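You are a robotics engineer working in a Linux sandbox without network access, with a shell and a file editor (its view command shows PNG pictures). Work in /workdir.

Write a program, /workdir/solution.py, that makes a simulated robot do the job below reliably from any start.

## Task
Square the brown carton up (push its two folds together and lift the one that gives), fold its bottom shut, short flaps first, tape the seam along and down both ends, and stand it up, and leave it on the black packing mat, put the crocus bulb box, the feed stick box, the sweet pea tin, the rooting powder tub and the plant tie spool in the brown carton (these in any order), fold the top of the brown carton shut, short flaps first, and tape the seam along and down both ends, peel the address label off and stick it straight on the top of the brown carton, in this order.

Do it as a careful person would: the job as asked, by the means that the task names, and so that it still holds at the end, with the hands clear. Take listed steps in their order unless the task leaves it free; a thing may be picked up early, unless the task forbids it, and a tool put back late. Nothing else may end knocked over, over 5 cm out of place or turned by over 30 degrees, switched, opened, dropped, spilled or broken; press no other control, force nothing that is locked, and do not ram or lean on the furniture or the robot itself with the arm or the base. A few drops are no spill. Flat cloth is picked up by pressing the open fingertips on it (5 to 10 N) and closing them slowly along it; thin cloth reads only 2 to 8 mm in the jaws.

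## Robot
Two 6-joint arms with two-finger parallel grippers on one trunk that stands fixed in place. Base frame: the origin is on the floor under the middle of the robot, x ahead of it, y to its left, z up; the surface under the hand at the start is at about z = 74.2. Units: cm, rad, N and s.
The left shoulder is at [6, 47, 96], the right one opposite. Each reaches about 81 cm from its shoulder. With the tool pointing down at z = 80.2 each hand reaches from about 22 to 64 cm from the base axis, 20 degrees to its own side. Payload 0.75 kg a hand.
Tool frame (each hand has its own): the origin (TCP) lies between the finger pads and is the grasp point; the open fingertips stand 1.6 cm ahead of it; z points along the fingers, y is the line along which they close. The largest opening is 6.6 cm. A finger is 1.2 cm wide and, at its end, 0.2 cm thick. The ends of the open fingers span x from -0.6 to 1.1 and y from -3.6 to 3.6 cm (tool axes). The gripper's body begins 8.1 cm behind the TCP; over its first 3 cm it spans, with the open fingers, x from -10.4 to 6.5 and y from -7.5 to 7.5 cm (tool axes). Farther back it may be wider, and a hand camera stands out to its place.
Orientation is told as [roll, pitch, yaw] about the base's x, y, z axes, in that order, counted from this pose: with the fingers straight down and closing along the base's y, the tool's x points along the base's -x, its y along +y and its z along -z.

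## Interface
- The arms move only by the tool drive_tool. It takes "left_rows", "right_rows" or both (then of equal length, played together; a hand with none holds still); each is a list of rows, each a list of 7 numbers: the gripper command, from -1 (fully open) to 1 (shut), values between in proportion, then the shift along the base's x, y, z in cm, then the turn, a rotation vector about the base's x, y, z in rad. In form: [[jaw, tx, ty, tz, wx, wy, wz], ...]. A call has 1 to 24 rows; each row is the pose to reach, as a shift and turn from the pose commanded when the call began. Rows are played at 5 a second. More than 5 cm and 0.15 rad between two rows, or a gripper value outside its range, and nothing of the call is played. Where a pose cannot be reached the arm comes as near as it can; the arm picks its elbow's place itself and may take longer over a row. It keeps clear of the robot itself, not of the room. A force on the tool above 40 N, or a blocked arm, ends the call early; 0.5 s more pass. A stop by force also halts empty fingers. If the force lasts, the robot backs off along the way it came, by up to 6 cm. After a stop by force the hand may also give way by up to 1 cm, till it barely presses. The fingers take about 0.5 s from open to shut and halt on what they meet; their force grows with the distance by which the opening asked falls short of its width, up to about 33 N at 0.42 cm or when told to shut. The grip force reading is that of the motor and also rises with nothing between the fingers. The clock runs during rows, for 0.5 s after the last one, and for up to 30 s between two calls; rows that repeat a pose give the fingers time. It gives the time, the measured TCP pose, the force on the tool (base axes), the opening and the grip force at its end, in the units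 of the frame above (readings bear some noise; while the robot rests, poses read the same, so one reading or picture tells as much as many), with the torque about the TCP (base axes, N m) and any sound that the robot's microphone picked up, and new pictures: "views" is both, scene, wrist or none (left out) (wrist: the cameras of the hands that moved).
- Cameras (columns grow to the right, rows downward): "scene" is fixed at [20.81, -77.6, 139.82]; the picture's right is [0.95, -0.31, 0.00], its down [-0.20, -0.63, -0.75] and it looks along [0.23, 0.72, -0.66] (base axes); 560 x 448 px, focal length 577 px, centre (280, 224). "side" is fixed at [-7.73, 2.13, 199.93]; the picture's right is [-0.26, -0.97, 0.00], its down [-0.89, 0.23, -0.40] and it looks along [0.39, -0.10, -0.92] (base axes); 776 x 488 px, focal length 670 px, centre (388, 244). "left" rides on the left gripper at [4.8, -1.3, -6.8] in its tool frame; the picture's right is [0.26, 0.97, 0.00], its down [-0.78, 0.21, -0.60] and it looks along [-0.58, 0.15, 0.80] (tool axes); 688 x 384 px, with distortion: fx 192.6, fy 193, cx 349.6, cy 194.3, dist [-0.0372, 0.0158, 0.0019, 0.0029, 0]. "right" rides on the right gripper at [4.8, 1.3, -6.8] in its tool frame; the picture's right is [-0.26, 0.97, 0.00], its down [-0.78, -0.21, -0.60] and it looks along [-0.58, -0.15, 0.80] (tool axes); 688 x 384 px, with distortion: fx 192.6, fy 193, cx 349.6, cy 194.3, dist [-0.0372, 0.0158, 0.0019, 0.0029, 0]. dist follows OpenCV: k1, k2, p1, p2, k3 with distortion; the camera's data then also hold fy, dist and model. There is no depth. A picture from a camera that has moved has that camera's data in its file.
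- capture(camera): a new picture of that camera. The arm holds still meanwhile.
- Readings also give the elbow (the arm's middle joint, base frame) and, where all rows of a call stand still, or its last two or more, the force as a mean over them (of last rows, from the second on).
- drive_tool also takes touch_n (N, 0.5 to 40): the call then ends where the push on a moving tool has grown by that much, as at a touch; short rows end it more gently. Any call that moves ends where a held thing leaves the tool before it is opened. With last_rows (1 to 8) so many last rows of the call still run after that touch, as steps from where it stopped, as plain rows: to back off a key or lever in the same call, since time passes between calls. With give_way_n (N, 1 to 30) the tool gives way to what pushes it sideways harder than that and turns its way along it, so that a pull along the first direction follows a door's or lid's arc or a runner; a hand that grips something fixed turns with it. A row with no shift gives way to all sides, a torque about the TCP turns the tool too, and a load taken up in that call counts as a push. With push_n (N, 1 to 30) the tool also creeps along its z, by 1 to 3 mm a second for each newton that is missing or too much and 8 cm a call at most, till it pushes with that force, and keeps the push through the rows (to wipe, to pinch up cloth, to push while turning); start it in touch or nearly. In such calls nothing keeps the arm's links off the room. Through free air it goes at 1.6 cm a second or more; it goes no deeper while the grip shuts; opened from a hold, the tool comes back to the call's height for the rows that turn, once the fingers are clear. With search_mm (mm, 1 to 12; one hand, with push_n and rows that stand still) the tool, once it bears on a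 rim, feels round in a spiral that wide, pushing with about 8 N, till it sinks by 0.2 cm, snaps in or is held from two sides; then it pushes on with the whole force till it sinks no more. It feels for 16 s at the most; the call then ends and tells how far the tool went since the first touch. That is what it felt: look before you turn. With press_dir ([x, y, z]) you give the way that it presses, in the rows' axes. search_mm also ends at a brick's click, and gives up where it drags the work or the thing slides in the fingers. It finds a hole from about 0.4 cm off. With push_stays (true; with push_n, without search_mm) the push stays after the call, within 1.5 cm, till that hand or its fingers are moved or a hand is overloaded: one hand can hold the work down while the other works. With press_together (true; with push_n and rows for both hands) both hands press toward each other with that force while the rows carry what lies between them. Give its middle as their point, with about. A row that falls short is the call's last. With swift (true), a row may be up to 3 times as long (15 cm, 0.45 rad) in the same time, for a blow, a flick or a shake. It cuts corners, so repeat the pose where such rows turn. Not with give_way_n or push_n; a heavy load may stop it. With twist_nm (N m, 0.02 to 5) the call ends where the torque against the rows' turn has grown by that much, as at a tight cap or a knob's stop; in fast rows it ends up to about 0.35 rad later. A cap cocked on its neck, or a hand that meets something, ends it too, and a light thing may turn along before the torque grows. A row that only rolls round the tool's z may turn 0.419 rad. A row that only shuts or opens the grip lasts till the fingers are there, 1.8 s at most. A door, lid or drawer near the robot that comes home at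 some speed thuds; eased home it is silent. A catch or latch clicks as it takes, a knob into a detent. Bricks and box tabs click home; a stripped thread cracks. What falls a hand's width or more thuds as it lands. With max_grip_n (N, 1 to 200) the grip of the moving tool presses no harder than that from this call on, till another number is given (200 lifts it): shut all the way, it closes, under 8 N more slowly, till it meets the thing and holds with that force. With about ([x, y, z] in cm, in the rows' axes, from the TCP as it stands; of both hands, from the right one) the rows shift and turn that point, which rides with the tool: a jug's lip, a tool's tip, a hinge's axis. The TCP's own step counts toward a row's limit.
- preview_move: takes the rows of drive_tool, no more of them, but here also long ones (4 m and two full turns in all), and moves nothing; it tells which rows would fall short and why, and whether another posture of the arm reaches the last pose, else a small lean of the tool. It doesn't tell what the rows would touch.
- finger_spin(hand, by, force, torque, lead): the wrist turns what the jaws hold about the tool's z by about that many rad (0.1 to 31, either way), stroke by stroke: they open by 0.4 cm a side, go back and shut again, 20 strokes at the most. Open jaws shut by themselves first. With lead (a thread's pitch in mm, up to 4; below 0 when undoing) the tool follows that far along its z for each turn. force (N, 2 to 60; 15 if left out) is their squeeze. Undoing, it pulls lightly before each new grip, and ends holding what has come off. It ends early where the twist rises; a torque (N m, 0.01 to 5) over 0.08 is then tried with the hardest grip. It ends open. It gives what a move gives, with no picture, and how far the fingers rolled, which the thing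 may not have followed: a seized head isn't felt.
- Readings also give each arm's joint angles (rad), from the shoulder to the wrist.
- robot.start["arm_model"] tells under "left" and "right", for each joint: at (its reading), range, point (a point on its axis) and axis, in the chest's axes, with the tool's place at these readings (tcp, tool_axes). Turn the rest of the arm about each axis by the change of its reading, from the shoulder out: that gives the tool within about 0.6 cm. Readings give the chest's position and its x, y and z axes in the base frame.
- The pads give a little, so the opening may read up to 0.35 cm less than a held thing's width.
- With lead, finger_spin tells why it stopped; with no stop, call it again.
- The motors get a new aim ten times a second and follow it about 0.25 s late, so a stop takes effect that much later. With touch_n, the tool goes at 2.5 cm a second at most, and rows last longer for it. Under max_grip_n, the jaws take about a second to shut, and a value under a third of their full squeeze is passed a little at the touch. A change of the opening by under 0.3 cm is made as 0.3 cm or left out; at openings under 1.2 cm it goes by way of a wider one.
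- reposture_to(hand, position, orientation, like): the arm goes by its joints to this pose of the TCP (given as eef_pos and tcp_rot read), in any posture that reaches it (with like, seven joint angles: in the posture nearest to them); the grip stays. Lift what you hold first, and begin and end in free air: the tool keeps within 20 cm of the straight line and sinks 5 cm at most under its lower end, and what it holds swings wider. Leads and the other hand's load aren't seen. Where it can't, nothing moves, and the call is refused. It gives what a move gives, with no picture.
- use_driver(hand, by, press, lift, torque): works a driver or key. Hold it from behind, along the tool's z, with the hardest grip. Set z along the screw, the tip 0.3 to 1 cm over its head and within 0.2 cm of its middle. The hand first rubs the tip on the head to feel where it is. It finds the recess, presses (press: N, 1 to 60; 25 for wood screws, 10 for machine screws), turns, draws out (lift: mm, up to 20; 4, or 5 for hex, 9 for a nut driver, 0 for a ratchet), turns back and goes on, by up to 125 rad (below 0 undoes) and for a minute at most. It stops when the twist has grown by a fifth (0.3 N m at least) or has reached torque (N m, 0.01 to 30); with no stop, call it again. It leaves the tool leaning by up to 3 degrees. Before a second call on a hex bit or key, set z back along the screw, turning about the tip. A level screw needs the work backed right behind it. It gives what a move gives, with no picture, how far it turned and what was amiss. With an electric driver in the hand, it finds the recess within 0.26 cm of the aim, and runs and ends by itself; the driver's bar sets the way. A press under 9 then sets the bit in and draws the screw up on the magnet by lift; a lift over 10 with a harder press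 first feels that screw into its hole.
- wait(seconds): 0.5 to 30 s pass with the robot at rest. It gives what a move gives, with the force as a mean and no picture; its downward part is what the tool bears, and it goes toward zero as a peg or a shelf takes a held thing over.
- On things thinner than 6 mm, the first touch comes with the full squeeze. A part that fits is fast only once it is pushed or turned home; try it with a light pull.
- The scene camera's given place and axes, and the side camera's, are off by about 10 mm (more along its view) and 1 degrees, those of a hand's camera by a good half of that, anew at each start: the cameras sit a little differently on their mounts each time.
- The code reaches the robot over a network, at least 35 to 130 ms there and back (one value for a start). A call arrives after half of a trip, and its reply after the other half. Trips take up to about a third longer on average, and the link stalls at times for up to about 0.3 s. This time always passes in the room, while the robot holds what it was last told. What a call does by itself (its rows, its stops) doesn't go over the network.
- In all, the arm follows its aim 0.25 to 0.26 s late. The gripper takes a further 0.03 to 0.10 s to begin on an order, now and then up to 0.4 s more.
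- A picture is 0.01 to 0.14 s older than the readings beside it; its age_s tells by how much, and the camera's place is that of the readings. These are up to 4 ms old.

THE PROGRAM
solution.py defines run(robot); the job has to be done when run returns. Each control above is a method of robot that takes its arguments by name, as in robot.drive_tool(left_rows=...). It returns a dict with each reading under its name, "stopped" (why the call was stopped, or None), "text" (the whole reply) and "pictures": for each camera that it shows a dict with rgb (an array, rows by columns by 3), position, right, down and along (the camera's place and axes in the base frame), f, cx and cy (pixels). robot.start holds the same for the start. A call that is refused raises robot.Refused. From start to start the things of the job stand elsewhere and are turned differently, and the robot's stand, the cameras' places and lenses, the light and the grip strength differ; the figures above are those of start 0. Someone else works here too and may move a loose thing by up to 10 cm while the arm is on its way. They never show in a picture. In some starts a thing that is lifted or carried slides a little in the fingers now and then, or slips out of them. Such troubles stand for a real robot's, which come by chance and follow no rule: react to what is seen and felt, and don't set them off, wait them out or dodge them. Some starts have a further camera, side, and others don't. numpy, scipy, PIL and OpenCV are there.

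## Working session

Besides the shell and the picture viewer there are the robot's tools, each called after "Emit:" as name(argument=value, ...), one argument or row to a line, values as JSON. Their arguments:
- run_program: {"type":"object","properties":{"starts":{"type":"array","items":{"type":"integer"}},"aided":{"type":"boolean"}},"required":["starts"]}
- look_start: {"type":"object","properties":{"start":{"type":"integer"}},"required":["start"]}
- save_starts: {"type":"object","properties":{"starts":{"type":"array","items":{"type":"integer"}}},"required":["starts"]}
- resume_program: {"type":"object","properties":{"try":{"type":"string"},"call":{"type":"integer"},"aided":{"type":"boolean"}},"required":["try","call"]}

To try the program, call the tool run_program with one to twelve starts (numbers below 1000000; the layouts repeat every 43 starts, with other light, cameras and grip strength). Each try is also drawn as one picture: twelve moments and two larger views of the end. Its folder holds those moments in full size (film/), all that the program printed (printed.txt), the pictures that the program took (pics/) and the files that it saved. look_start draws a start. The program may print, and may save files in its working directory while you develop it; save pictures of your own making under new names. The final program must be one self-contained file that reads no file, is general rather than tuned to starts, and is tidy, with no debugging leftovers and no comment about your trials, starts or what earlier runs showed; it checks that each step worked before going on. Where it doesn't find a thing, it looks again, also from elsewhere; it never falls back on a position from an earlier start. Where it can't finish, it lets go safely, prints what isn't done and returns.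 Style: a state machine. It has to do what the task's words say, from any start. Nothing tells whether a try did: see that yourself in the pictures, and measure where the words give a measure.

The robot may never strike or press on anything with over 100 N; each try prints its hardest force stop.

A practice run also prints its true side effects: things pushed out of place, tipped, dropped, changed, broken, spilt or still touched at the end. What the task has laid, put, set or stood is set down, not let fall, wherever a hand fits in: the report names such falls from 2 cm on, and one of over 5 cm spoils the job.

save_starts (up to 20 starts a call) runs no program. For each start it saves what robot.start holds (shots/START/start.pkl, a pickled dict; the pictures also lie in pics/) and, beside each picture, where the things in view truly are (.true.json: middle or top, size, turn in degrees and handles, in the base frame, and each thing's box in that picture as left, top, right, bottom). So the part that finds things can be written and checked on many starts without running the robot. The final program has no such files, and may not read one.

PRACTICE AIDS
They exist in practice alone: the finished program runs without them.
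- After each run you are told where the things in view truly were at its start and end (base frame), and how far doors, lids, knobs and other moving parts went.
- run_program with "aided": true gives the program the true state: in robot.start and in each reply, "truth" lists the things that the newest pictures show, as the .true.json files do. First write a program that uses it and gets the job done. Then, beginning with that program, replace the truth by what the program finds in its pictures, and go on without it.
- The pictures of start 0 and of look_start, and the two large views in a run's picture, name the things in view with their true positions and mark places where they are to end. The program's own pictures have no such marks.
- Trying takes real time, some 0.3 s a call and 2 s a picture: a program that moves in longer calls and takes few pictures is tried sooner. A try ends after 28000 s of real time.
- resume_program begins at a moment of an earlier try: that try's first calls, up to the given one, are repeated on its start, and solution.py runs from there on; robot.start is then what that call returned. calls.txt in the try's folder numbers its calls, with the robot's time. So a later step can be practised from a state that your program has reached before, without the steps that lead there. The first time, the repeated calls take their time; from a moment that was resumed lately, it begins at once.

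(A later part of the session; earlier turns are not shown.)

Emit:
resume_program(
  try="071_start21",
  call=302,
  aided=true,
)

```text
start 21: the program ran to its end; ended at 535 s after 19 calls; force stops 0; side effects: sw carton back top is still touched; sw gun is still touched; picture: runs/072_start21/film.png
truly, at the start (base frame, cm): brown carton middle [38.5, 0.5, 74.4], turned -90.0 degrees; black packing mat top [38.5, -7.0, 74.2], turned 90.0 degrees; crocus bulb box middle [33.4, 27.2, 76.0], turned -89.0 degrees; brown carton inside top [34.0, 0.5, 82.0], turned -90.0 degrees; feed stick box middle [42.5, 24.8, 75.2], turned -70.0 degrees; sweet pea tin middle [54.4, 19.2, 75.1], turned -37.0 degrees; rooting powder tub middle [56.6, 27.4, 76.0], turned -85.0 degrees; plant tie spool middle [56.5, 3.4, 76.0], turned 29.0 degrees; address label middle [61.5, -17.0, 81.5], turned -90.0 degrees; hanging planter middle [57.0, 41.0, 121.1], turned 90.0 degrees; brown carton front bottom flap middle [29.6, 0.5, 74.4], turned to 0.0 degrees (shut 90.0, open 0.0); brown carton back bottom flap middle [29.6, -14.5, 75.3], turned to 0.0 degrees (shut 90.0, open 0.0); brown carton left wall middle [38.5, 4.0, 75.0], turned to 2.0 degrees (shut 90.0, open 0.0); brown carton left bottom flap middle [30.0, 4.0, 75.0], turned to 0.0 degrees (shut 90.0, open 0.0); brown carton back wall middle [38.5, -14.5, 75.3], turned to 178.0 degrees (shut 90.0, open 0.0); brown carton left top flap middle [47.0, 4.0, 75.0], turned to 0.0 degrees (shut 90.0, open 0.0)
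truly, at the end (base frame, cm): brown carton middle [34.0, -17.2, 79.7], turned 138.0 degrees; crocus bulb box middle [33.4, 27.2, 76.0], turned -89.0 degrees; feed stick box middle [42.5, 24.8, 75.2], turned -70.0 degrees; sweet pea tin middle [54.4, 19.2, 75.1], turned -37.0 degrees; rooting powder tub middle [56.6, 27.4, 76.0], turned -85.0 degrees; plant tie spool middle [56.5, 3.4, 76.0], turned 29.0 degrees; address label middle [61.5, -17.0, 81.5], turned -90.0 degrees; brown carton back top flap middle [41.3, -8.1, 84.5], turned to 90.3 degrees (shut 90.0, open 0.0); brown carton back wall middle [43.8, -5.3, 79.4], turned to 92.2 degrees (shut 90.0, open 0.0); red tape gun middle [36.7, -8.5, 112.7], turned -15.0 degrees; brown carton front top flap middle [36.6, -14.3, 84.7], turned to 90.2 degrees (shut 90.0, open 0.0); brown carton left top flap middle [44.4, -16.2, 84.2], turned to 90.0 degrees (shut 90.0, open 0.0); brown carton right top flap middle [33.5, -6.2, 84.2], turned to 90.0 degrees (shut 90.0, open 0.0); brown carton back bottom flap middle [41.2, -8.2, 74.4], turned to 89.2 degrees (shut 90.0, open 0.0); brown carton left wall middle [47.3, -18.7, 79.5], turned to 87.8 degrees (shut 90.0, open 0.0); brown carton right wall middle [30.5, -3.8, 79.5], turned to 87.8 degrees (shut 90.0, open 0.0)
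truly, parts that move: brown carton front bottom flap turns from 90 (shut) to 0 (open) degrees: 0 at the start, 0 to 88.5 on the way, 88.5 at the end; brown carton back bottom flap turns from 90 (shut) to 0 (open) degrees: 0 at the start, 0 to 89.2 on the way, 89.2 at the end; brown carton left wall turns from 90 (shut) to 0 (open) degrees: 2 at the start, 2 to 87.9 on the way, 87.8 at the end; brown carton left bottom flap turns from 90 (shut) to 0 (open) degrees: 0 at the start, 0 to 89.7 on the way, 89.7 at the end; brown carton back wall turns from 90 (shut) to 0 (open) degrees: 178 at the start, 92.1 to 178 on the way, 92.2 at the end; brown carton left top flap turns from 90 (shut) to 0 (open) degrees: 0 at the start, 0 to 90.1 on the way, 90 at the end; brown carton back top flap turns from 90 (shut) to 0 (open) degrees: -3.4 at the start, -3.4 to 90.3 on the way, 90.3 at the end; brown carton front top flap turns from 90 (shut) to 0 (open) degrees: -14 at the start, -14 to 90.3 on the way, 90.2 at the end
305 s,n,z [-11.2   -0.08   0.03] true [-12.21  -0.21  -0.66  52.19] F [-1.9  0.1 -1.2] w 2.07 carton (array([ 0.64, -0.35]), 138.0)
  ++ 306 {'heard': 'rip'}
307 s,n,z [-10.55  -0.01  -1.43] true [-12.33  -0.21  -3.01  50.41] F [-4.7  5.  -0.5] w 2.15 carton (array([ 0.64, -0.35]), 138.0)
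  ++ 308 {'heard': 'rip, snap, rip'}
310 s,n,z [-10.37   0.07  -5.89] true [-12.25  -0.07  -7.37  50.73] F [-5.6 -3.5  0.4] w 2.15 carton (array([ 0.64, -0.35]), 138.0)
  ++ 311 {'heard': 'rip'}
312 s,n,z [-10.53  -0.05  -6.37] true [-12.79  -0.35  -7.71  41.8 ] F [-4.8 11.4 -7.7] w 2.15 carton (array([ 0.64, -0.35]), 138.0)
314 s,n,z [-10.95   0.07  -5.98] true [-13.3   -0.35  -7.18  35.17] F [-5.5 10.1 -4. ] w 2.15 carton (array([ 0.64, -0.35]), 138.0)
316 s,n,z [-11.48   0.2   -5.84] true [-14.08  -0.42  -6.84  28.55] F [-6.3 11.7 -4.3] w 2.17 carton (array([ 0.64, -0.35]), 139.0)
  ++ 317 {'heard': 'snap'}
319 s,n,z [-16.76  -0.     5.26] true [-18.89   0.14   4.68  18.78] F [ -0.2  -0.3 -10.1] w 2.15 carton (array([ 0.64, -0.35]), 138.0)
#319  _carton [34.0, -17.2, 79.7] y138 t91 bbf:89 btf:90 bw:92 ftf:90 ltf:90 rtf:90
```

```bash
cd /workdir && ls runs/072_start21 runs/072_start21/pics | head -60 && cat runs/072_start21/printed.txt | tail -50 && cat dev/e44.py dev/tp.py dev/gun.py
```

```text
runs/072_start21:
calls.txt
film
film.png
pics
printed.txt
solution.py
states.pkl

runs/072_start21/pics:
365_scene.json
365_scene.png
367_scene.json
367_scene.png
369_scene.json
369_scene.png
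370_side.json
370_side.png
372_scene.json
372_scene.png
374_scene.json
374_scene.png
376_scene.json
376_scene.png
378_scene.json
378_scene.png
379_side.json
379_side.png
381_side.json
381_side.png
305 s,n,z [-11.2   -0.08   0.03] true [-12.21  -0.21  -0.66  52.19] F [-1.9  0.1 -1.2] w 2.07 carton (array([ 0.64, -0.35]), 138.0)
  ++ 306 {'heard': 'rip'}
307 s,n,z [-10.55  -0.01  -1.43] true [-12.33  -0.21  -3.01  50.41] F [-4.7  5.  -0.5] w 2.15 carton (array([ 0.64, -0.35]), 138.0)
  ++ 308 {'heard': 'rip, snap, rip'}
310 s,n,z [-10.37   0.07  -5.89] true [-12.25  -0.07  -7.37  50.73] F [-5.6 -3.5  0.4] w 2.15 carton (array([ 0.64, -0.35]), 138.0)
  ++ 311 {'heard': 'rip'}
312 s,n,z [-10.53  -0.05  -6.37] true [-12.79  -0.35  -7.71  41.8 ] F [-4.8 11.4 -7.7] w 2.15 carton (array([ 0.64, -0.35]), 138.0)
314 s,n,z [-10.95   0.07  -5.98] true [-13.3   -0.35  -7.18  35.17] F [-5.5 10.1 -4. ] w 2.15 carton (array([ 0.64, -0.35]), 138.0)
316 s,n,z [-11.48   0.2   -5.84] true [-14.08  -0.42  -6.84  28.55] F [-6.3 11.7 -4.3] w 2.17 carton (array([ 0.64, -0.35]), 139.0)
  ++ 317 {'heard': 'snap'}
319 s,n,z [-16.76  -0.     5.26] true [-18.89   0.14   4.68  18.78] F [ -0.2  -0.3 -10.1] w 2.15 carton (array([ 0.64, -0.35]), 138.0)
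#319  _carton [34.0, -17.2, 79.7] y138 t91 bbf:89 btf:90 bw:92 ftf:90 ltf:90 rtf:90
def main(b):
    L,R=b.L,b.R
    c,e,n=b.mem['c']; W,run=gunner(b)
    b.go(L,F=-16*Z,free=False)
    run([W(-10.5,1.8,52,0,-5),W(-11.5,1.0,55,2,-4),W(-11.5,0,55,4,0)],'scene')
    run([W(-11.3,-2,55,6,0)],'scene')
    run([W(-11.3,-6.5,55,6,0)],'scene','side')
    for th in (45,38,32): run([W(-11.3,-6.5,th,6,0)],'scene')
    run([W(-14,-6.5,32),W(-17,-2,32),W(-17,6,24)],'scene','side',free=True); b.show()
    travel(b,{R:(*W(-5,14,10)[:2],b.mem['off'],None)}); b.snap('side')
def gunner(b):
    L,R=b.L,b.R; c,e,n=b.mem['c']; off=b.mem['off']
    def W(s,z,th,fe=0,fz=0): return c+s*e+z*Z,gunR(th,-e)@G2T,fe*e+fz*Z
    def run(wps,*cams,step=1.0,free=False):
        b.play({R:R.line(wps,step,0.08,off=off)},free=free); b.snap(*cams); d=R.at(off)-c
        g=gstate(b); tr=''
        if g:
            v=V(*g[3][0])-g[0]; th=np.degrees(np.arctan2(-v@e,v[2]))-10.2; p=g[0]+gunR(th,-e)@V(14.15,-5.05,0)-c; tr=V(p@e,p@n,p[2],th)
        t=b.T('brown carton inside'); k=t and V(*t['top'])-c
        print(b.n,'s,n,z',V(d@e,d@n,d[2]),'true',tr,'F',R.F,'w',R.width,'carton',t and (V(k@e,k@n),t['yaw']))
    return W,run
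def gunR(th,travel=-X):
    gx=-np.sin(rad(th))*travel-np.cos(rad(th))*Z; gy=np.sin(rad(th))*Z-np.cos(rad(th))*travel
    return np.column_stack([gx,gy,np.cross(gx,gy)])
G2T=np.diag([1.0,-1.0,-1.0])
def gstate(b):
    t=b.T('red tape gun'); return t and (t['centre'],t['yaw'],t['tilt'],t['handles'])
def rollup(roller,Rg,R1,s0):
    w=logR(R1@Rg.T); path=[]
    for s in np.linspace(s0,1,17):
        Rk=rotv(w*s)@Rg; gz=Rk[:,2]
        path.append((V(*roller[:2],74.1+1.2*np.sqrt(1-gz[2]**2)),Rk@G2T))
    return path
def takegun(b,e,gxg=-18.6):
    R=b.R; t=b.T('red tape gun') or dict(centre=[42.9,-35.8],yaw=5)
    Rg=Rz(rad(t['yaw'])); roller=V(*t['centre'][:2],76.9)+Rg@V(14.15,-5.05,0)
    g=roller+Rg@V(gxg,3.36,-0.9); Rt=Rg@Rx(rad(9))@G2T
    travel(b,{R:(g+24*Z,R0,O,-0.3)}); reposture(b,R,g+20*Z,Rt,-1)
    b.go(R,g+8*Z,Rt,off=O); b.go(R,g+3*Z,off=O,fix=1); b.go(R,g,off=O,step=1,fix=1,say=1)
    b.jaws({R:1},2)
    off=G2T.T@(Rg.T@(roller-R.p)); foot=off+V(0,0,2.9); b.mem['off']=off; b.mem['gun']=(roller,Rg)
    R1=gunR(10,-e); path=rollup(roller,Rg,R1,0.12)
    R.load=(0.002,V(8.6,-0.6,-0.9))
    b.play({R:R.line(path,off=foot)},free=False)
    R.load=(0.005,V(8.6,-0.6,-0.9))
    b.go(R,V(*roller[:2],80),R1@G2T,off=foot,say=1)
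    R.held=np.array([[18.6,3.36,-.9,3.2],[15,1,-.9,3.5],[8.1,-2.3,-.9,6.2],[-4.9,0,-.9,2.5],[-9,0,-.9,2]]); R.point=off
    return off
def look(b,a,target,frm,up=Z,jaw=-1):
    d=unit(np.array(target)-frm); R=frame(d,up); R=R@Ry(rad(17))
    b.go(a,frm-R@V(4.8,-1.3 if a.h=='left' else 1.3,-6.8),R,off=O,jaw=jaw)
def putgun(b,e):
    R=b.R; off=b.mem['off']; roller,Rg=b.mem['gun']; foot=off+V(0,0,2.9); R1=gunR(10,-e)
    travel(b,{R:(V(*roller[:2],82),R1@G2T,foot,None)})
    path=rollup(roller,Rg,R1,0.0)[::-1]
    b.go(R,path[0][0]+1.2*Z,off=foot,step=1.5,fix=1)
    R.load=(0.002,R.load[1]); R.held=np.zeros((0,4)); R.point=TIP
    b.play({R:R.line(path[:-2],off=foot)},free=False)
    R.load=(0,O); g=roller+Rg@V(-18.6,3.36,-0.9); Rt=Rg@Rx(rad(9))@G2T
    b.go(R,g,Rt,off=O,step=1,free=False,say=1); b.jaws({R:-0.3},2); b.snap('scene'); print(gstate(b))
    b.go(R,g+20*Z,off=O)
```

```bash
cd /workdir && cat tools/m.py && python3 tools/m.py tmp/a.png 4 2 runs/072_start21/pics/365_scene.png@100,120,400,360 runs/072_start21/pics/367_scene.png@100,120,400,360 runs/072_start21/pics/369_scene.png@100,120,400,360 runs/072_start21/pics/372_scene.png@100,120,400,360 runs/072_start21/pics/374_scene.png@100,120,400,360 runs/072_start21/pics/376_scene.png@100,120,400,360 runs/072_start21/pics/378_scene.png@100,120,400,360; python3 tools/m.py tmp/b.png 3 1 runs/072_start21/pics/370_side.png runs/072_start21/pics/379_side.png runs/072_start21/pics/381_side.png
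```

```text
#!/usr/bin/env python3
# m.py out.png cols scale files...
import sys,cv2,numpy as np,os
out,n,sc=sys.argv[1],int(sys.argv[2]),float(sys.argv[3])
ims=[]
for f in sys.argv[4:]:
    crop=None
    if '@' in f: f,c=f.split('@'); crop=[int(v) for v in c.split(',')]
    im=cv2.imread(f)
    if crop: im=im[crop[1]:crop[3],crop[0]:crop[2]]
    im=cv2.resize(im,None,fx=sc,fy=sc,interpolation=cv2.INTER_CUBIC if sc>1 else cv2.INTER_AREA)
    cv2.putText(im,os.path.basename(f)[:-4],(5,18),0,0.6,(0,255,255),2); ims.append(im)
H=max(i.shape[0] for i in ims);W=max(i.shape[1] for i in ims)
rows=(len(ims)+n-1)//n
M=np.zeros((rows*H,n*W,3),np.uint8)
for k,i in enumerate(ims): M[k//n*H:k//n*H+i.shape[0],k%n*W:k%n*W+i.shape[1]]=i
cv2.imwrite(out,M)
```

View /workdir/tmp/a.png

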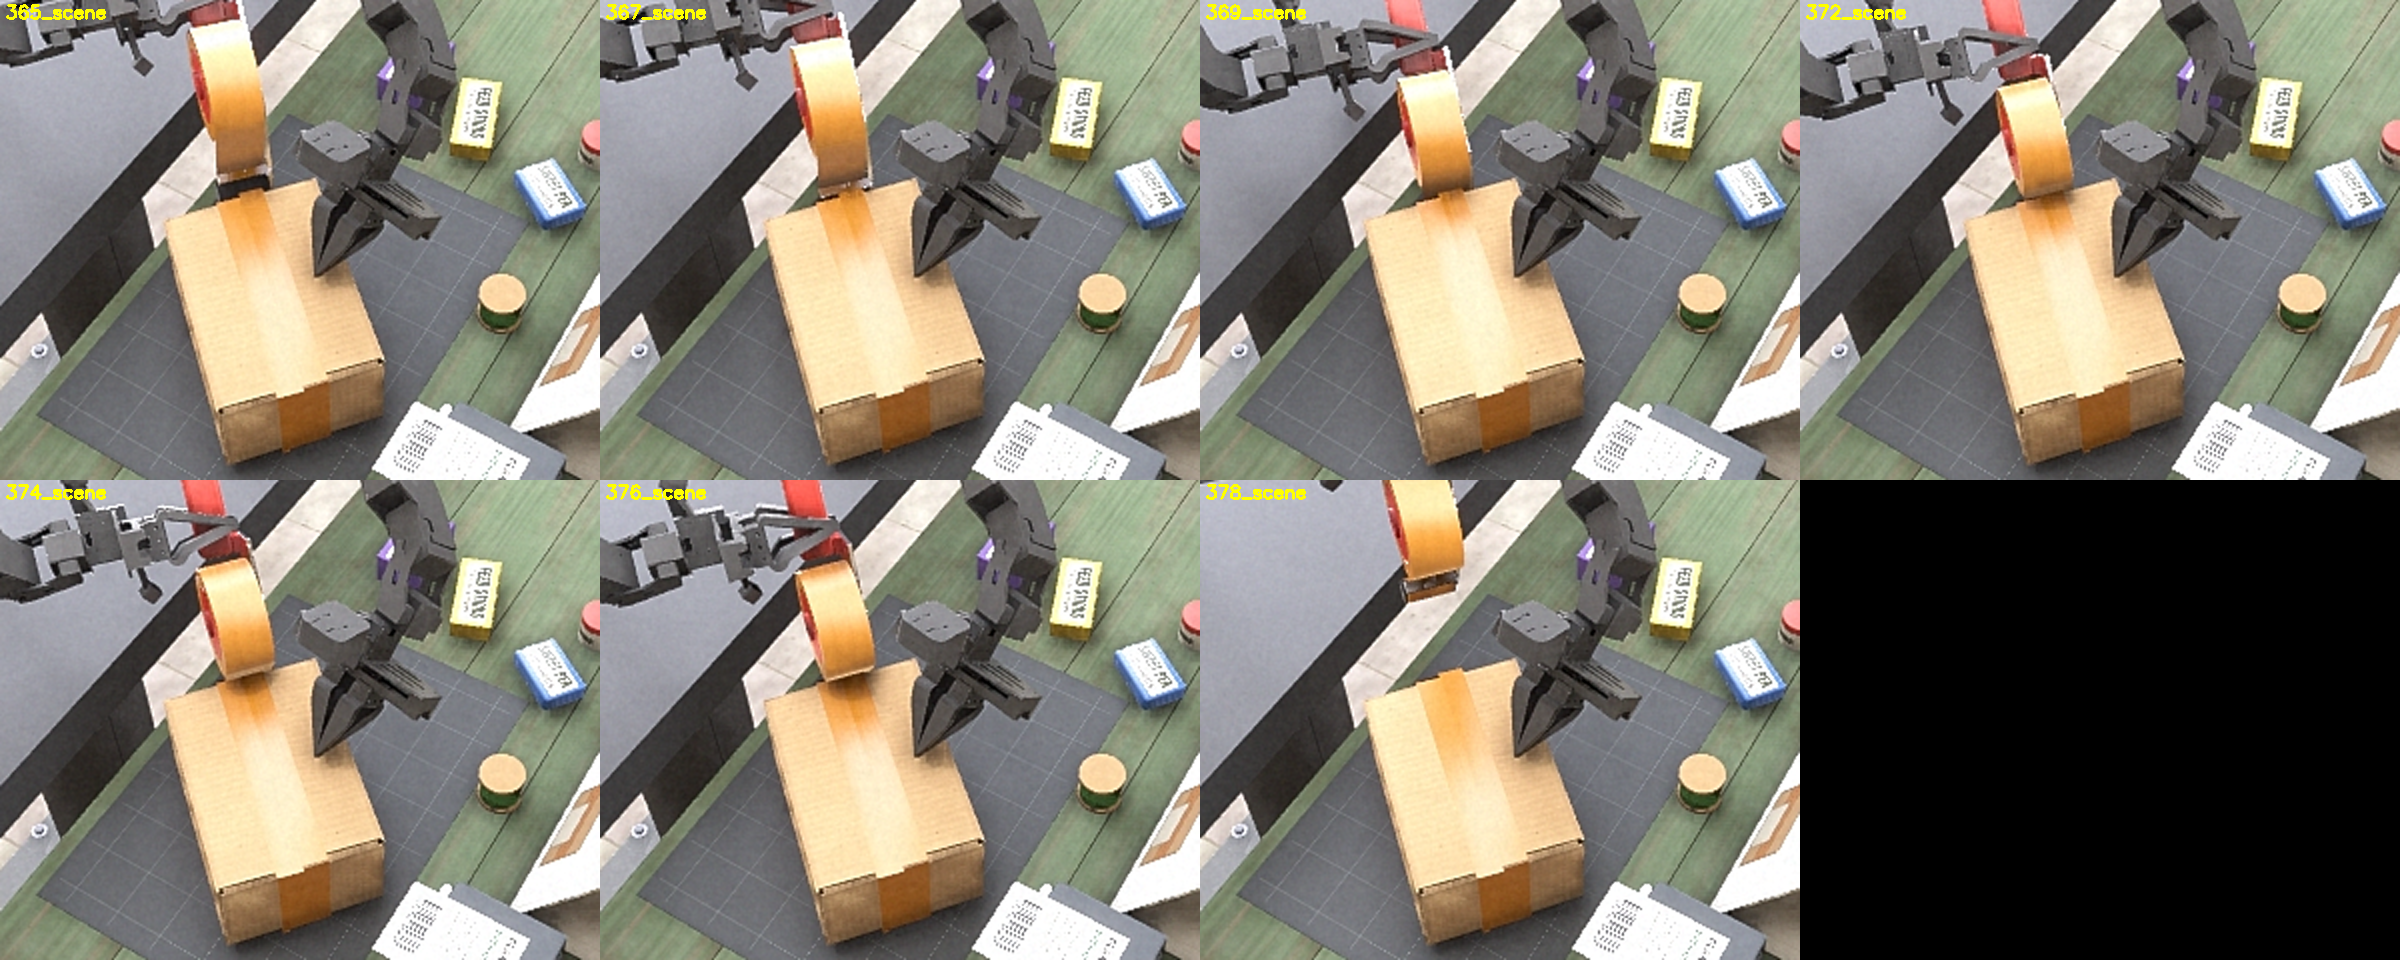

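View /workdir/tmp/b.png

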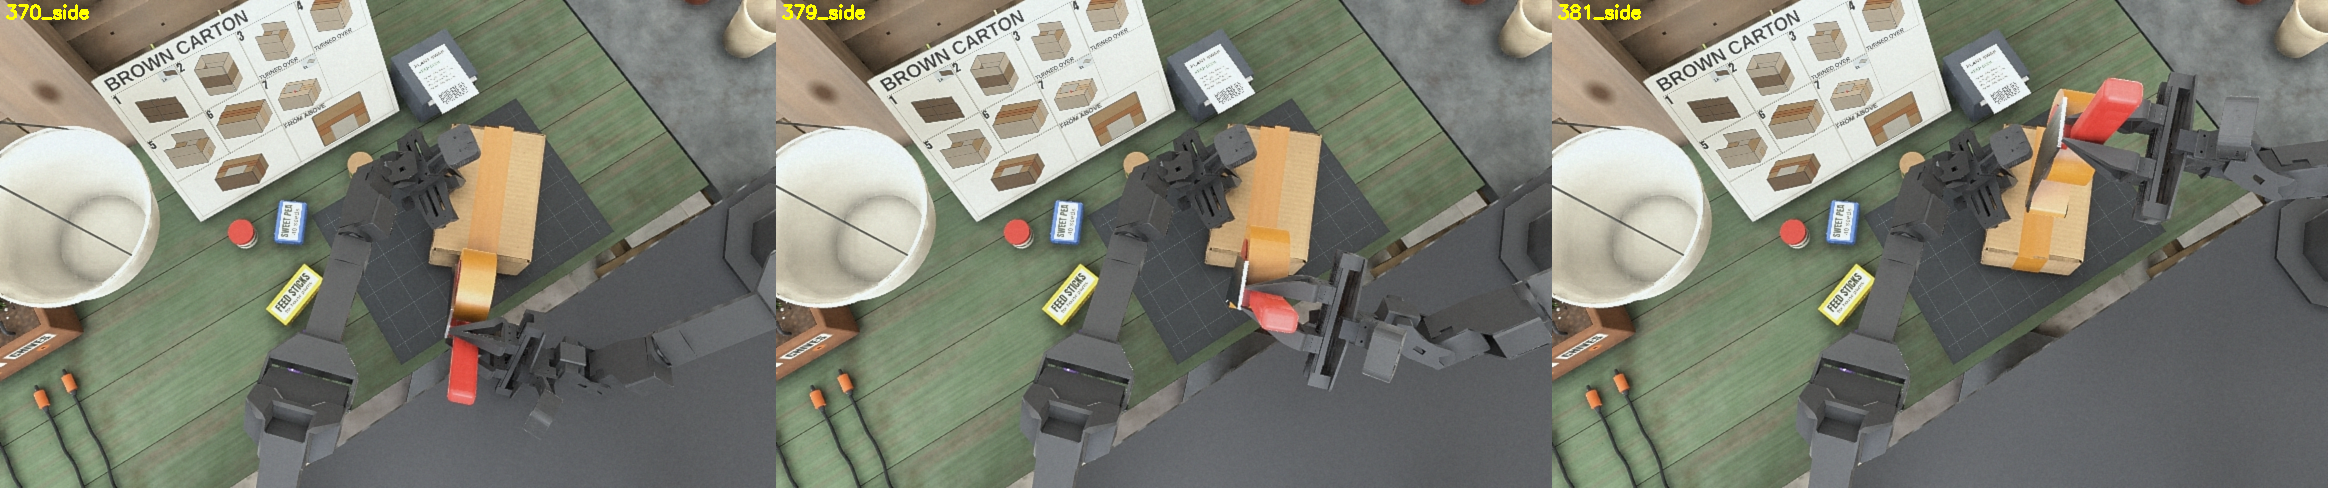

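```bash
cd /workdir && python3 tools/m.py tmp/a.png 2 6 runs/072_start21/pics/381_side.png@410,160,560,290 runs/072_start21/pics/379_side.png@410,200,560,330
```

```text
(no output)
```

View /workdir/tmp/a.png

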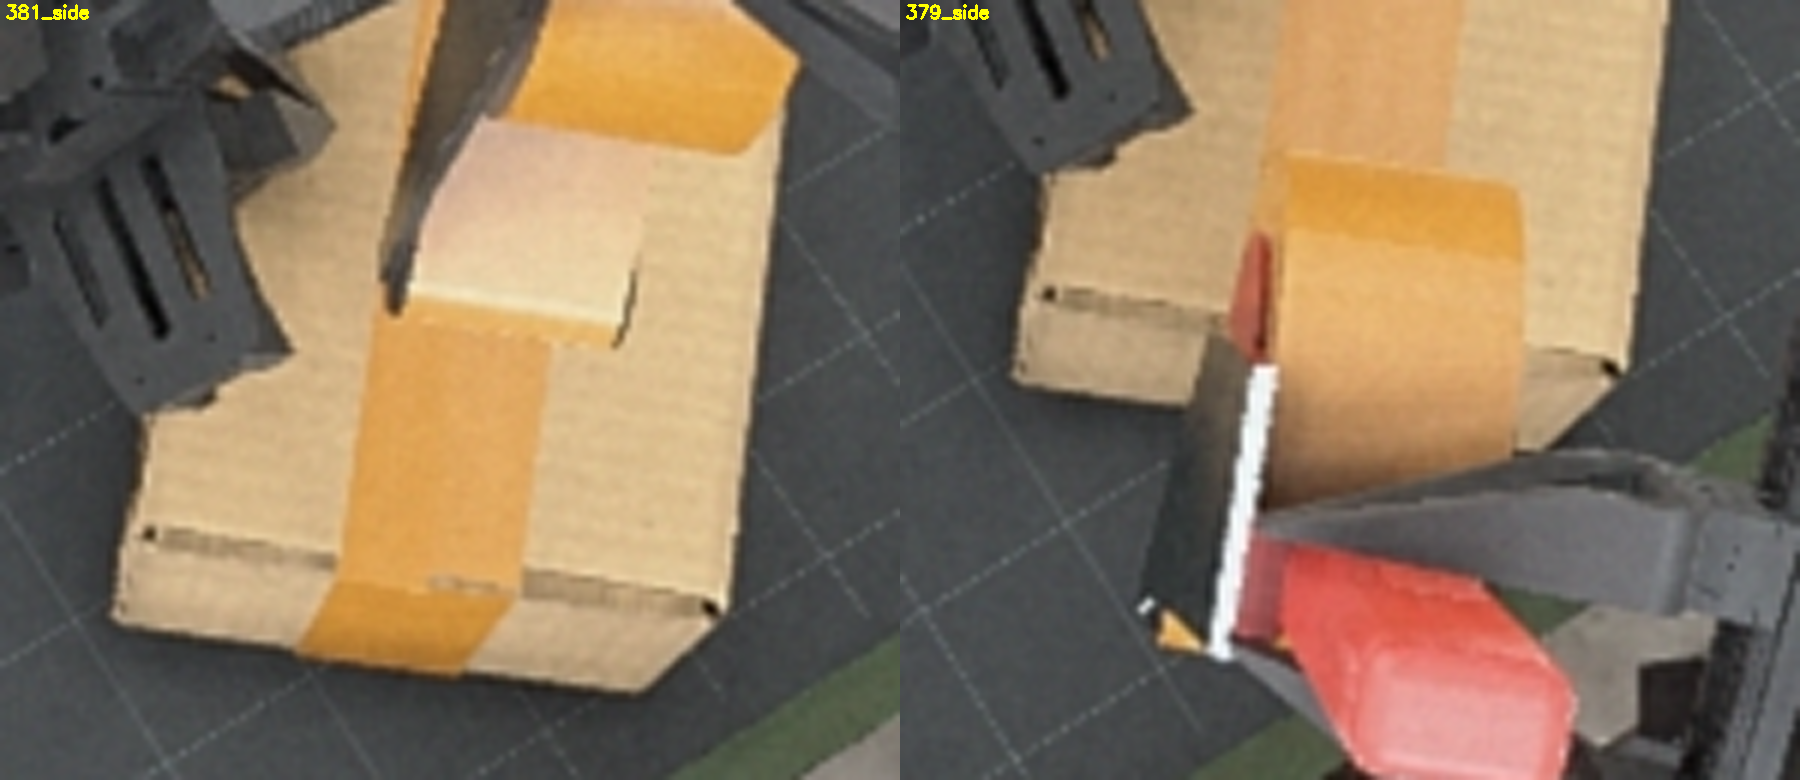

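```bash
cd /workdir && cat dev/e36.py dev/e43.py; cat dev/bot3.py; ls runs | tail -20; cat runs/058_start21/printed.txt | head -40
```

```text
def main(b):
    L,R=b.L,b.R
    c,e,n=b.mem['c']=cframe(b,-45); print(c,e)
    b.world['carton']=Box(c-8.6*Z,(23,16,18.3),np.column_stack([e,n,Z]))
    off=takegun(b,e); W,run=gunner(b); run([W(0,0,0)][:0]+[(None,None)],'scene')
    travel(b,{R:(*W(15.5,-4.5,-10)[:2],off,None)}); b.settle([R],off); run([(None,None)],'scene',free=True)
    run([W(13.3,-4.5,-10),W(13.1,-4.5,-10,-3)],'scene')
    run([W(13.1,1.5,-10,-3),W(12.3,2.6,-10,-3,2),W(10,2.4,-10,-1,0),W(9,2.0,-10,0,-6),W(3,2.0,-5,0,-6)],'scene')
    b.go(L,F=O,free=False); b.rel(L,3*Z-e); b.snap('left'); b.show()
    Rt=leaning(azim(80),45,Z); p=c+1*e+4*n+0.55*Z
    travel(b,{L:(p+azim(80)*10+10*Z,Rt,TIP,1)},skip=('carton',))
    run([W(-3,1.9,10,0,-6),W(-9,1.8,45,0,-6)],'scene','left'); b.show()
    b.go(L,p+1.5*Z); b.go(L,p,F=-12*Z,free=False)
    run([W(-11.35,1.8,55,0,-4),W(-12.6,1.3,60,0,-2),W(-12.8,0,65,2,0),W(-12.55,-1,65,3,0)],'scene')
    run([W(-12.55,-5.5,65,3,0)],'scene','side')
    for th in (50,40,32,24): run([W(-12.55-max(0,(36-th)*0.05),-5.5,th,3,0)],'scene')
    run([W(-14,-5.5,24),W(-19,-4,24)],'scene','side',free=True); b.show()
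def main(b):
    L,R=b.L,b.R
    c,e,n=upright(b,-45); c=c+V(-0.8,0.7,0); e,n=azim(-45),azim(45)
    b.world['carton']=Box(c-1.5*Z,(23,16,18.3),np.column_stack([e,n,Z]))
    close_long(b,c,e,n,dbg=False)
    travel(b,{R:(V(38,-36,104),R0,O,-1)}); print(c,upright(b,-45)); b.mem['c']=c,e,n
    b.world['carton']=Box(c-4.8*Z,(23,16,11.2),np.column_stack([e,n,Z]))
    off=takegun(b,e); W,run=gunner(b)
    travel(b,{R:(*W(15.5,-4.5,-10)[:2],off,None)}); b.settle([R],off); run([(None,None)],'scene',free=True)
    run([W(13.3,-4.5,-10),W(13.1,-4.5,-10,-3)],'scene')
    run([W(13.1,1.5,-10,-3),W(12.3,2.6,-10,-3,2),W(10,2.4,-10,-1,0),W(9,2.0,-10,0,-6),W(3,2.0,-5,0,-6)],'scene')
    b.go(L,F=O,free=False); b.rel(L,3*Z-e); b.show()
    Rt=leaning(azim(80),45,-Z); p=c+1*e+4*n+0.55*Z
    travel(b,{L:(p+azim(80)*10+10*Z,Rt,TIP,1)},skip=('carton',))
    run([W(-3,1.9,10,0,-6),W(-9,1.8,45,0,-6)],'scene'); b.show()
    b.go(L,p+1.5*Z); b.go(L,p,F=-12*Z,free=False)
    run([W(-11.35,1.8,52,0,-4),W(-12.6,1.3,55,0,-2),W(-12.8,0,55,2,0),W(-12.55,-1,55,3,0)],'scene')
    run([W(-12.55,-4.8,55,3,0)],'scene')
    for th in (40,32,24): run([W(-12.55-max(0,(36-th)*0.05),-4.8,th,3,0)],'scene')
    run([W(-14,-4.8,24),W(-17,-2,24),W(-17,6,24)],'scene','side',free=True); b.show()
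    b.go(L,F=O,free=False); b.rel(L,6*Z+6*n); travel(b,{L:(V(35,25,104),R0,O,-1)})
    putgun(b,e)
    travel(b,{L:(c-20*e+8*Z,leaning(-e,25,e),O,-1)}); b.snap('left','scene','side')
np.set_printoptions(suppress=True,linewidth=200,precision=2)
HANDS=('left','right')
X,Y,Z=np.eye(3)
O=np.zeros(3)
def V(*a): return np.array(a,float)
def rad(d): return np.radians(d)
def norm(v): return float(np.linalg.norm(v))
TIP=V(0,0,1.6)
BAND={'left':V(.0051,.0098,.0083,.0025,.0022,.006),'right':V(.0062,.0062,.0098,.0025,.0022,.003)}
SAG={'left':V(.007,.002,.009,.001),'right':V(.0005,-.0005,.006,.0027)}
SOFT=V(1,1,1,3.3,3,3)
def sag(h,q,load):
    p,F,ax,pt=fk(h,q,True); w=pt[3]
    def torque(c,k): return np.cross(c-pt,-Z)[:k].ravel().reshape(-1,3).__mul__(ax[:k]).sum(1).tolist()+[0]*(6-k)
    G=np.array([torque(pt[2],2),torque(w,3),torque(w+10*F[:,2],6),torque(w+10*F[:,0],6),torque(p+F@load[1],6)])/30
    return SOFT*(np.r_[SAG[h],load[0]]@G)
KP=V(86,265,227,70,75,15)
def jaw_for(w): return float(np.clip(1-2*w/6.6,-1,1))
class Unreachable(Exception): pass
class Arm:
    force=O; point=TIP; lost=False
    def __init__(s,h,r):
        s.h=h; s.read(r); s.aim=(s.p+0.9*Z,R0); s.goal=(s.p,s.R); s.gq=s.q.copy(); s.bias=np.zeros(6); s.side=np.zeros(6); s.load=(0,O); s.held=np.zeros((0,4))
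        s.jaw=1.0 if s.grip>3 else jaw_for(s.width)
    def read(s,r):
        h=s.h; s.p=np.array(r[h+'_eef_pos'],float); s.R=rpy2R(r[h+'_tcp_rot']); s.q=q6(r[h+'_joint angles'])
        q=ik(h,s.p,s.R,s.q)
        if q is not None and np.abs(q-s.q).max()<0.05: s.q=q
        s.F=np.array(r[h+'_contact_force'],float); s.T=np.array(r[h+'_ft_torque'],float); s.width=r[h+'_gripper_width']; s.grip=r[h+'_gripper_force']
    def at(s,off=TIP): return s.p+s.R@off
    def want(s,off=TIP): return s.goal[0]+s.goal[1]@off
    def plan(s,path):
        q0,side,bias,out,F=s.gq,s.side,s.bias,[],s.force
        for j,p,R,*f in path:
            F=f[0] if f else F
            q=ik(s.h,p,R,q0)
            if margin(q)<0: raise Unreachable('%s %s %s'%(s.h,p,q))
            side=np.clip(side+(q-q0)/0.0015,-1,1); bias=bias*np.exp(-norm(q-q0)/1.2); q0=q
            press=jac(s.h,q).T@np.r_[F,np.cross(R@s.point,F)]/100/KP
            out.append((j,fk(s.h,q-bias-sag(s.h,q,s.load)+BAND[s.h]*side+press),(p,R),q,side,bias,F))
        return out
    def line(s,wps,step=3.0,rstep=0.1,jaw=None,off=O):
        p0,Ra=s.goal; p0=p0+Ra@off; out=[]; j=s.jaw if jaw is None else jaw; F0=s.force
        for p,R,*f in wps:
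            p=p0 if p is None else np.array(p,float); R=Ra if R is None else R; F=f[0] if f else F0
            w=logR(R@Ra.T); a=norm(w); n=max(1,int(np.ceil(max((norm(p-p0)+a*norm(off))/step,a/rstep,norm(F-F0)/4))))
            for k in range(1,n+1):
                Rk=rotv(w*k/n)@Ra; out.append((j,p0+(p-p0)*k/n-Rk@off,Rk,F0+(F-F0)*k/n))
            p0,Ra,F0=p,R,F
        return out
    def felt(s):
        t=KP*(s.q-s.gq); J=jac(s.h,s.q); Jp=J[:3]+np.cross(J[3:].T,s.R@s.point).T; w=1/(KP*BAND[s.h])
        return s.force-np.linalg.lstsq(Jp.T*w[:,None]/100,t*w,rcond=None)[0]
    def here(s):
        s.goal=(s.p,s.R)
def blend(A,B,t): return A[0]+(B[0]-A[0])*t,rotv(logR(B[1]@A[1].T)*t)@A[1]
def shorten(plans):
    out={a:[] for a in plans}; was={a:a.aim for a in plans}
    for rows in zip(*plans.values()):
        n=int(max(max(norm(r[1][0]-was[a][0])/4.9,norm(logR(r[1][1]@was[a][1].T))/0.147) for a,r in zip(plans,rows)))+1
        for a,r in zip(plans,rows):
            out[a]+=[(r[0],blend(was[a],r[1],k/n),*r[2:]) for k in range(1,n)]+[r]; was[a]=r[1]
    return out
class Bot:
    def __init__(s, robot):
        s.r=robot; s.last=robot.start; s.truth=robot.start.get('truth',[]); s.n=0; s.pics=dict(robot.start.get('pictures',{}))
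        s.arm={h:Arm(h,robot.start) for h in HANDS}; s.L,s.R=s.arm['left'],s.arm['right']
    def keep(s): s.states[s.n]=pickle.dumps((s.n,{h:dict(a.__dict__) for h,a in s.arm.items()},s.mem))
    def take(s,r):
        s.n+=1; s.last=r; s.truth=r.get('truth',s.truth); s.pics.update(r.get('pictures',{}))
        if 'left_eef_pos' in r:
            for a in s.arm.values(): a.read(r)
    def play(s,paths,free=True,**kw):
        n=max(len(v) for v in paths.values())
        plans={a:a.plan(v+v[-1:]*(n-len(v))) for a,v in paths.items()}
        plans=shorten(plans); n=len(next(iter(plans.values())))
        for k in range(0,n,24):
            rows={a.h+'_rows':[[float(j),*map(float,p-a.aim[0]),*map(float,logR(R@a.aim[1].T))] for j,(p,R),*_ in v[k:k+24]] for a,v in plans.items()}
            opts=dict(kw)
            if k+24<n: opts.pop('views',None)
            s.keep(); s.take(s.r.drive_tool(**rows,**opts)); why=s.last['stopped']
            extra={k:v for k,v in s.last.items() if not k.startswith(('left_','right_','chest','right joints allow','left joints allow')) and not k.startswith('stop') and k not in('text','clock','truth','pictures','stopped')}
            if extra: print('  ++',s.n,str(extra)[:300])
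            if any('out of reach' in k for k in extra): raise Unreachable(str(extra))
            if why:
                'as much as was asked' in why or print('  STOP',s.n,why[:150])
                for a,v in plans.items():
                    v=v[k:k+24]; a.jaw=v[-1][0]
                    if "row's line" in why:
                        i=int(why.split('row')[1].split()[0].strip(':,'))-1; i=min(i,len(v)-1)
                        p0,Ra=v[i-1][1] if i else a.aim; p1,R1=v[i][1]; d=p1-p0
                        t=(a.p-p0)@d/max(d@d,1e-9) if d@d>1e-4 else 1
                        a.aim=(p0+d*t,rotv(logR(R1@Ra.T)*np.clip(t,0,1))@Ra); a.side=np.zeros(6)
                    else: a.aim=(a.p,a.R); a.side=np.zeros(6)
                    a.gq=ik(a.h,*a.aim,a.q)+a.bias+sag(a.h,a.q,a.load); a.goal=fk(a.h,a.gq); a.force=O; a.lost=True
                return False
            for a,v in plans.items(): a.jaw,a.aim,a.goal,a.gq,a.side,a.bias,a.force=v[k:k+24][-1]
        for a in plans:
            if (free is True or (free and a in free)) and a.lost:
                a.aim=fk(a.h,ik(a.h,*a.aim,a.q)+a.q-a.gq); a.gq=a.q.copy(); a.lost=False
            elif free is True or (free and a in free):
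                a.bias=a.bias+a.q-a.gq; a.gq=a.q.copy()
        return True
    def settle(s,arms,off=TIP,tol=0.12,n=3,**kw):
        for i in range(n):
            todo=[a for a in arms if norm(a.at(off)-a.want(off))>tol]
            if not todo: break
            s.play({a:[(a.jaw,*a.goal)] for a in todo},**kw)
    def go(s,a,p=None,R=None,jaw=None,step=3.0,rstep=0.1,hold=0,fix=0,say=False,off=TIP,tol=0.12,F=None,**kw):
        path=a.line([(p,R,a.force if F is None else F)],step,rstep,jaw,off); path+=path[-1:]*hold
        ok=s.play({a:path},**kw)
        if ok and fix: s.settle([a],off,tol,fix)
        if say: print('#%d'%s.n,a.h,'at',a.at(off),'err',a.at(off)-a.want(off),np.round(np.degrees(logR(a.R@a.goal[1].T))),'F',a.F,'w',a.width)
        return ok
    def rel(s,a,d,**kw): return s.go(a,a.want(kw.get('off',TIP))+np.array(d,float),**kw)
    def both(s,dl,dr,step=1.0,**kw):
        return s.play({a:a.line([(a.goal[0]+np.array(d,float),None)],step) for a,d in ((s.L,dl),(s.R,dr))},**kw)
    def jaws(s,want,rows=1,**kw):
        s.keep(); s.take(s.r.drive_tool(**{a.h+'_rows':[[float(j),0,0,0,0,0,0]]*rows for a,j in want.items()},**kw))
        for a,j in want.items(): a.jaw=j
        if s.last['stopped']: print('  STOP',s.n,s.last['stopped'])
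    def snap(s,*cams):
        for c in cams: s.keep(); s.take(s.r.capture(camera=c))
    def wait(s,t): s.keep(); s.take(s.r.wait(seconds=t))
    def T(s,name):
        for t in s.truth:
            if t['name']==name: return t
    def show(s,tag='',names=('brown carton',)):
        o=[]
        for t in s.truth:
            n=t['name']
            if n in names: o.append('_%s %s y%d t%d'%(n.split()[-1],t['centre'],t['yaw'],t['tilt']))
            elif 'now' in t: o.append('%s:%d'%(''.join(w[0] for w in n.split()[2:]),t['now']))
        print('#%d'%s.n,tag,' '.join(sorted(o)))
    def wall(s):
        for n,f in (('left',1),('right',1),('back',-1)):
            t=s.T('brown carton %s wall'%n)
            if t: return t['now'] if f>0 else round(180-t['now'],1)
    def feel(s,a,d,most,off=TIP,step=0.3,lag=0.25):
        d=unit(d)
        for i in range(int(most/step+0.5)):
            s.rel(a,d*step,off=off,free=False)
            if (a.want(off)-a.at(off))@d>lag: return True
        return False
053_start21
054_start21
055_start21
056_start21
057_start21
058_start21
059_start21
060_start21
061_start21
062_start21
063_start21
064_start21
065_start21
066_start21
067_start21
068_start21
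069_start21
070_start21
071_start21
072_start21
#174 right at [ 38.7  -37.97  76.  ] err [ 0.09 -0.1   0.  ] [ 0. -0. -0.] F [2.9 1.4 0.2] w 2.05
([43.0, -36.0, 76.9], 3.0, 0, [[33.8, -38.2, 76.9]])
[37.9  -9.75 91.8 ] [ 0.69 -0.72 -0.  ]
187 ([43.5, -4.5, 86.8], 134.0, 90) gap 23.75 [-13.5  17.7   3.5] [15.4 -9.  -2.8]
189 ([42.5, -8.9, 88.4], 92.0, 90) gap 23.20 [-6.1 15.8  0.3] [  6.6 -12.4  -2.9]
191 ([45.3, -9.4, 86.7], 88.0, 89) gap 22.99 [-5.1 15.4  9.5] [ -6.2 -12.8  10.7]
193 ([48.6, -9.3, 91.4], 88.0, 109) gap 22.85 [ 7.4  4.8 -3.1] [ 6.6 -8.  -3.7]
  STOP 194 stopped in row 8 (left hand): the force on the tool passed its limit at 47 N (the readings are from after the stop); the commanded pose is now the mea
195 ([53.1, -9.9, 88.2], 90.0, 96) gap 23.52 [ 2.8 -2.2  2.2] [ 5.3 -0.3 -4.5]
  STOP 196 stopped in row 4 (left hand): the force on the tool passed its limit at 48 N (the readings are from after the stop); the commanded pose is now the mea
197 ([54.3, -9.1, 87.0], 95.0, 91) gap 24.01 [ 2.8 -2.4  0.8] [ 2.1  1.3 -4.1]
  STOP 198 stopped in row 4 (left hand): the force on the tool passed its limit at 52 N (the readings are from after the stop); the commanded pose is now the mea
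199 ([54.3, -9.2, 86.8], 94.0, 90) gap 24.44 [-0.8  1.7  1.3] [ 1.5  1.3 -3.2]
201 ([53.2, -7.2, 86.8], 99.0, 90) gap 34.15 [-1.3 -0.2 -3.4] [ 0.2  0.2 -3.4]
#202  _carton [53.2, -7.2, 86.8] y99 t90 bbf:89 bw:92 fbf:88 lbf:89 lw:87 rbf:89 rtf:-1 rw:87
```

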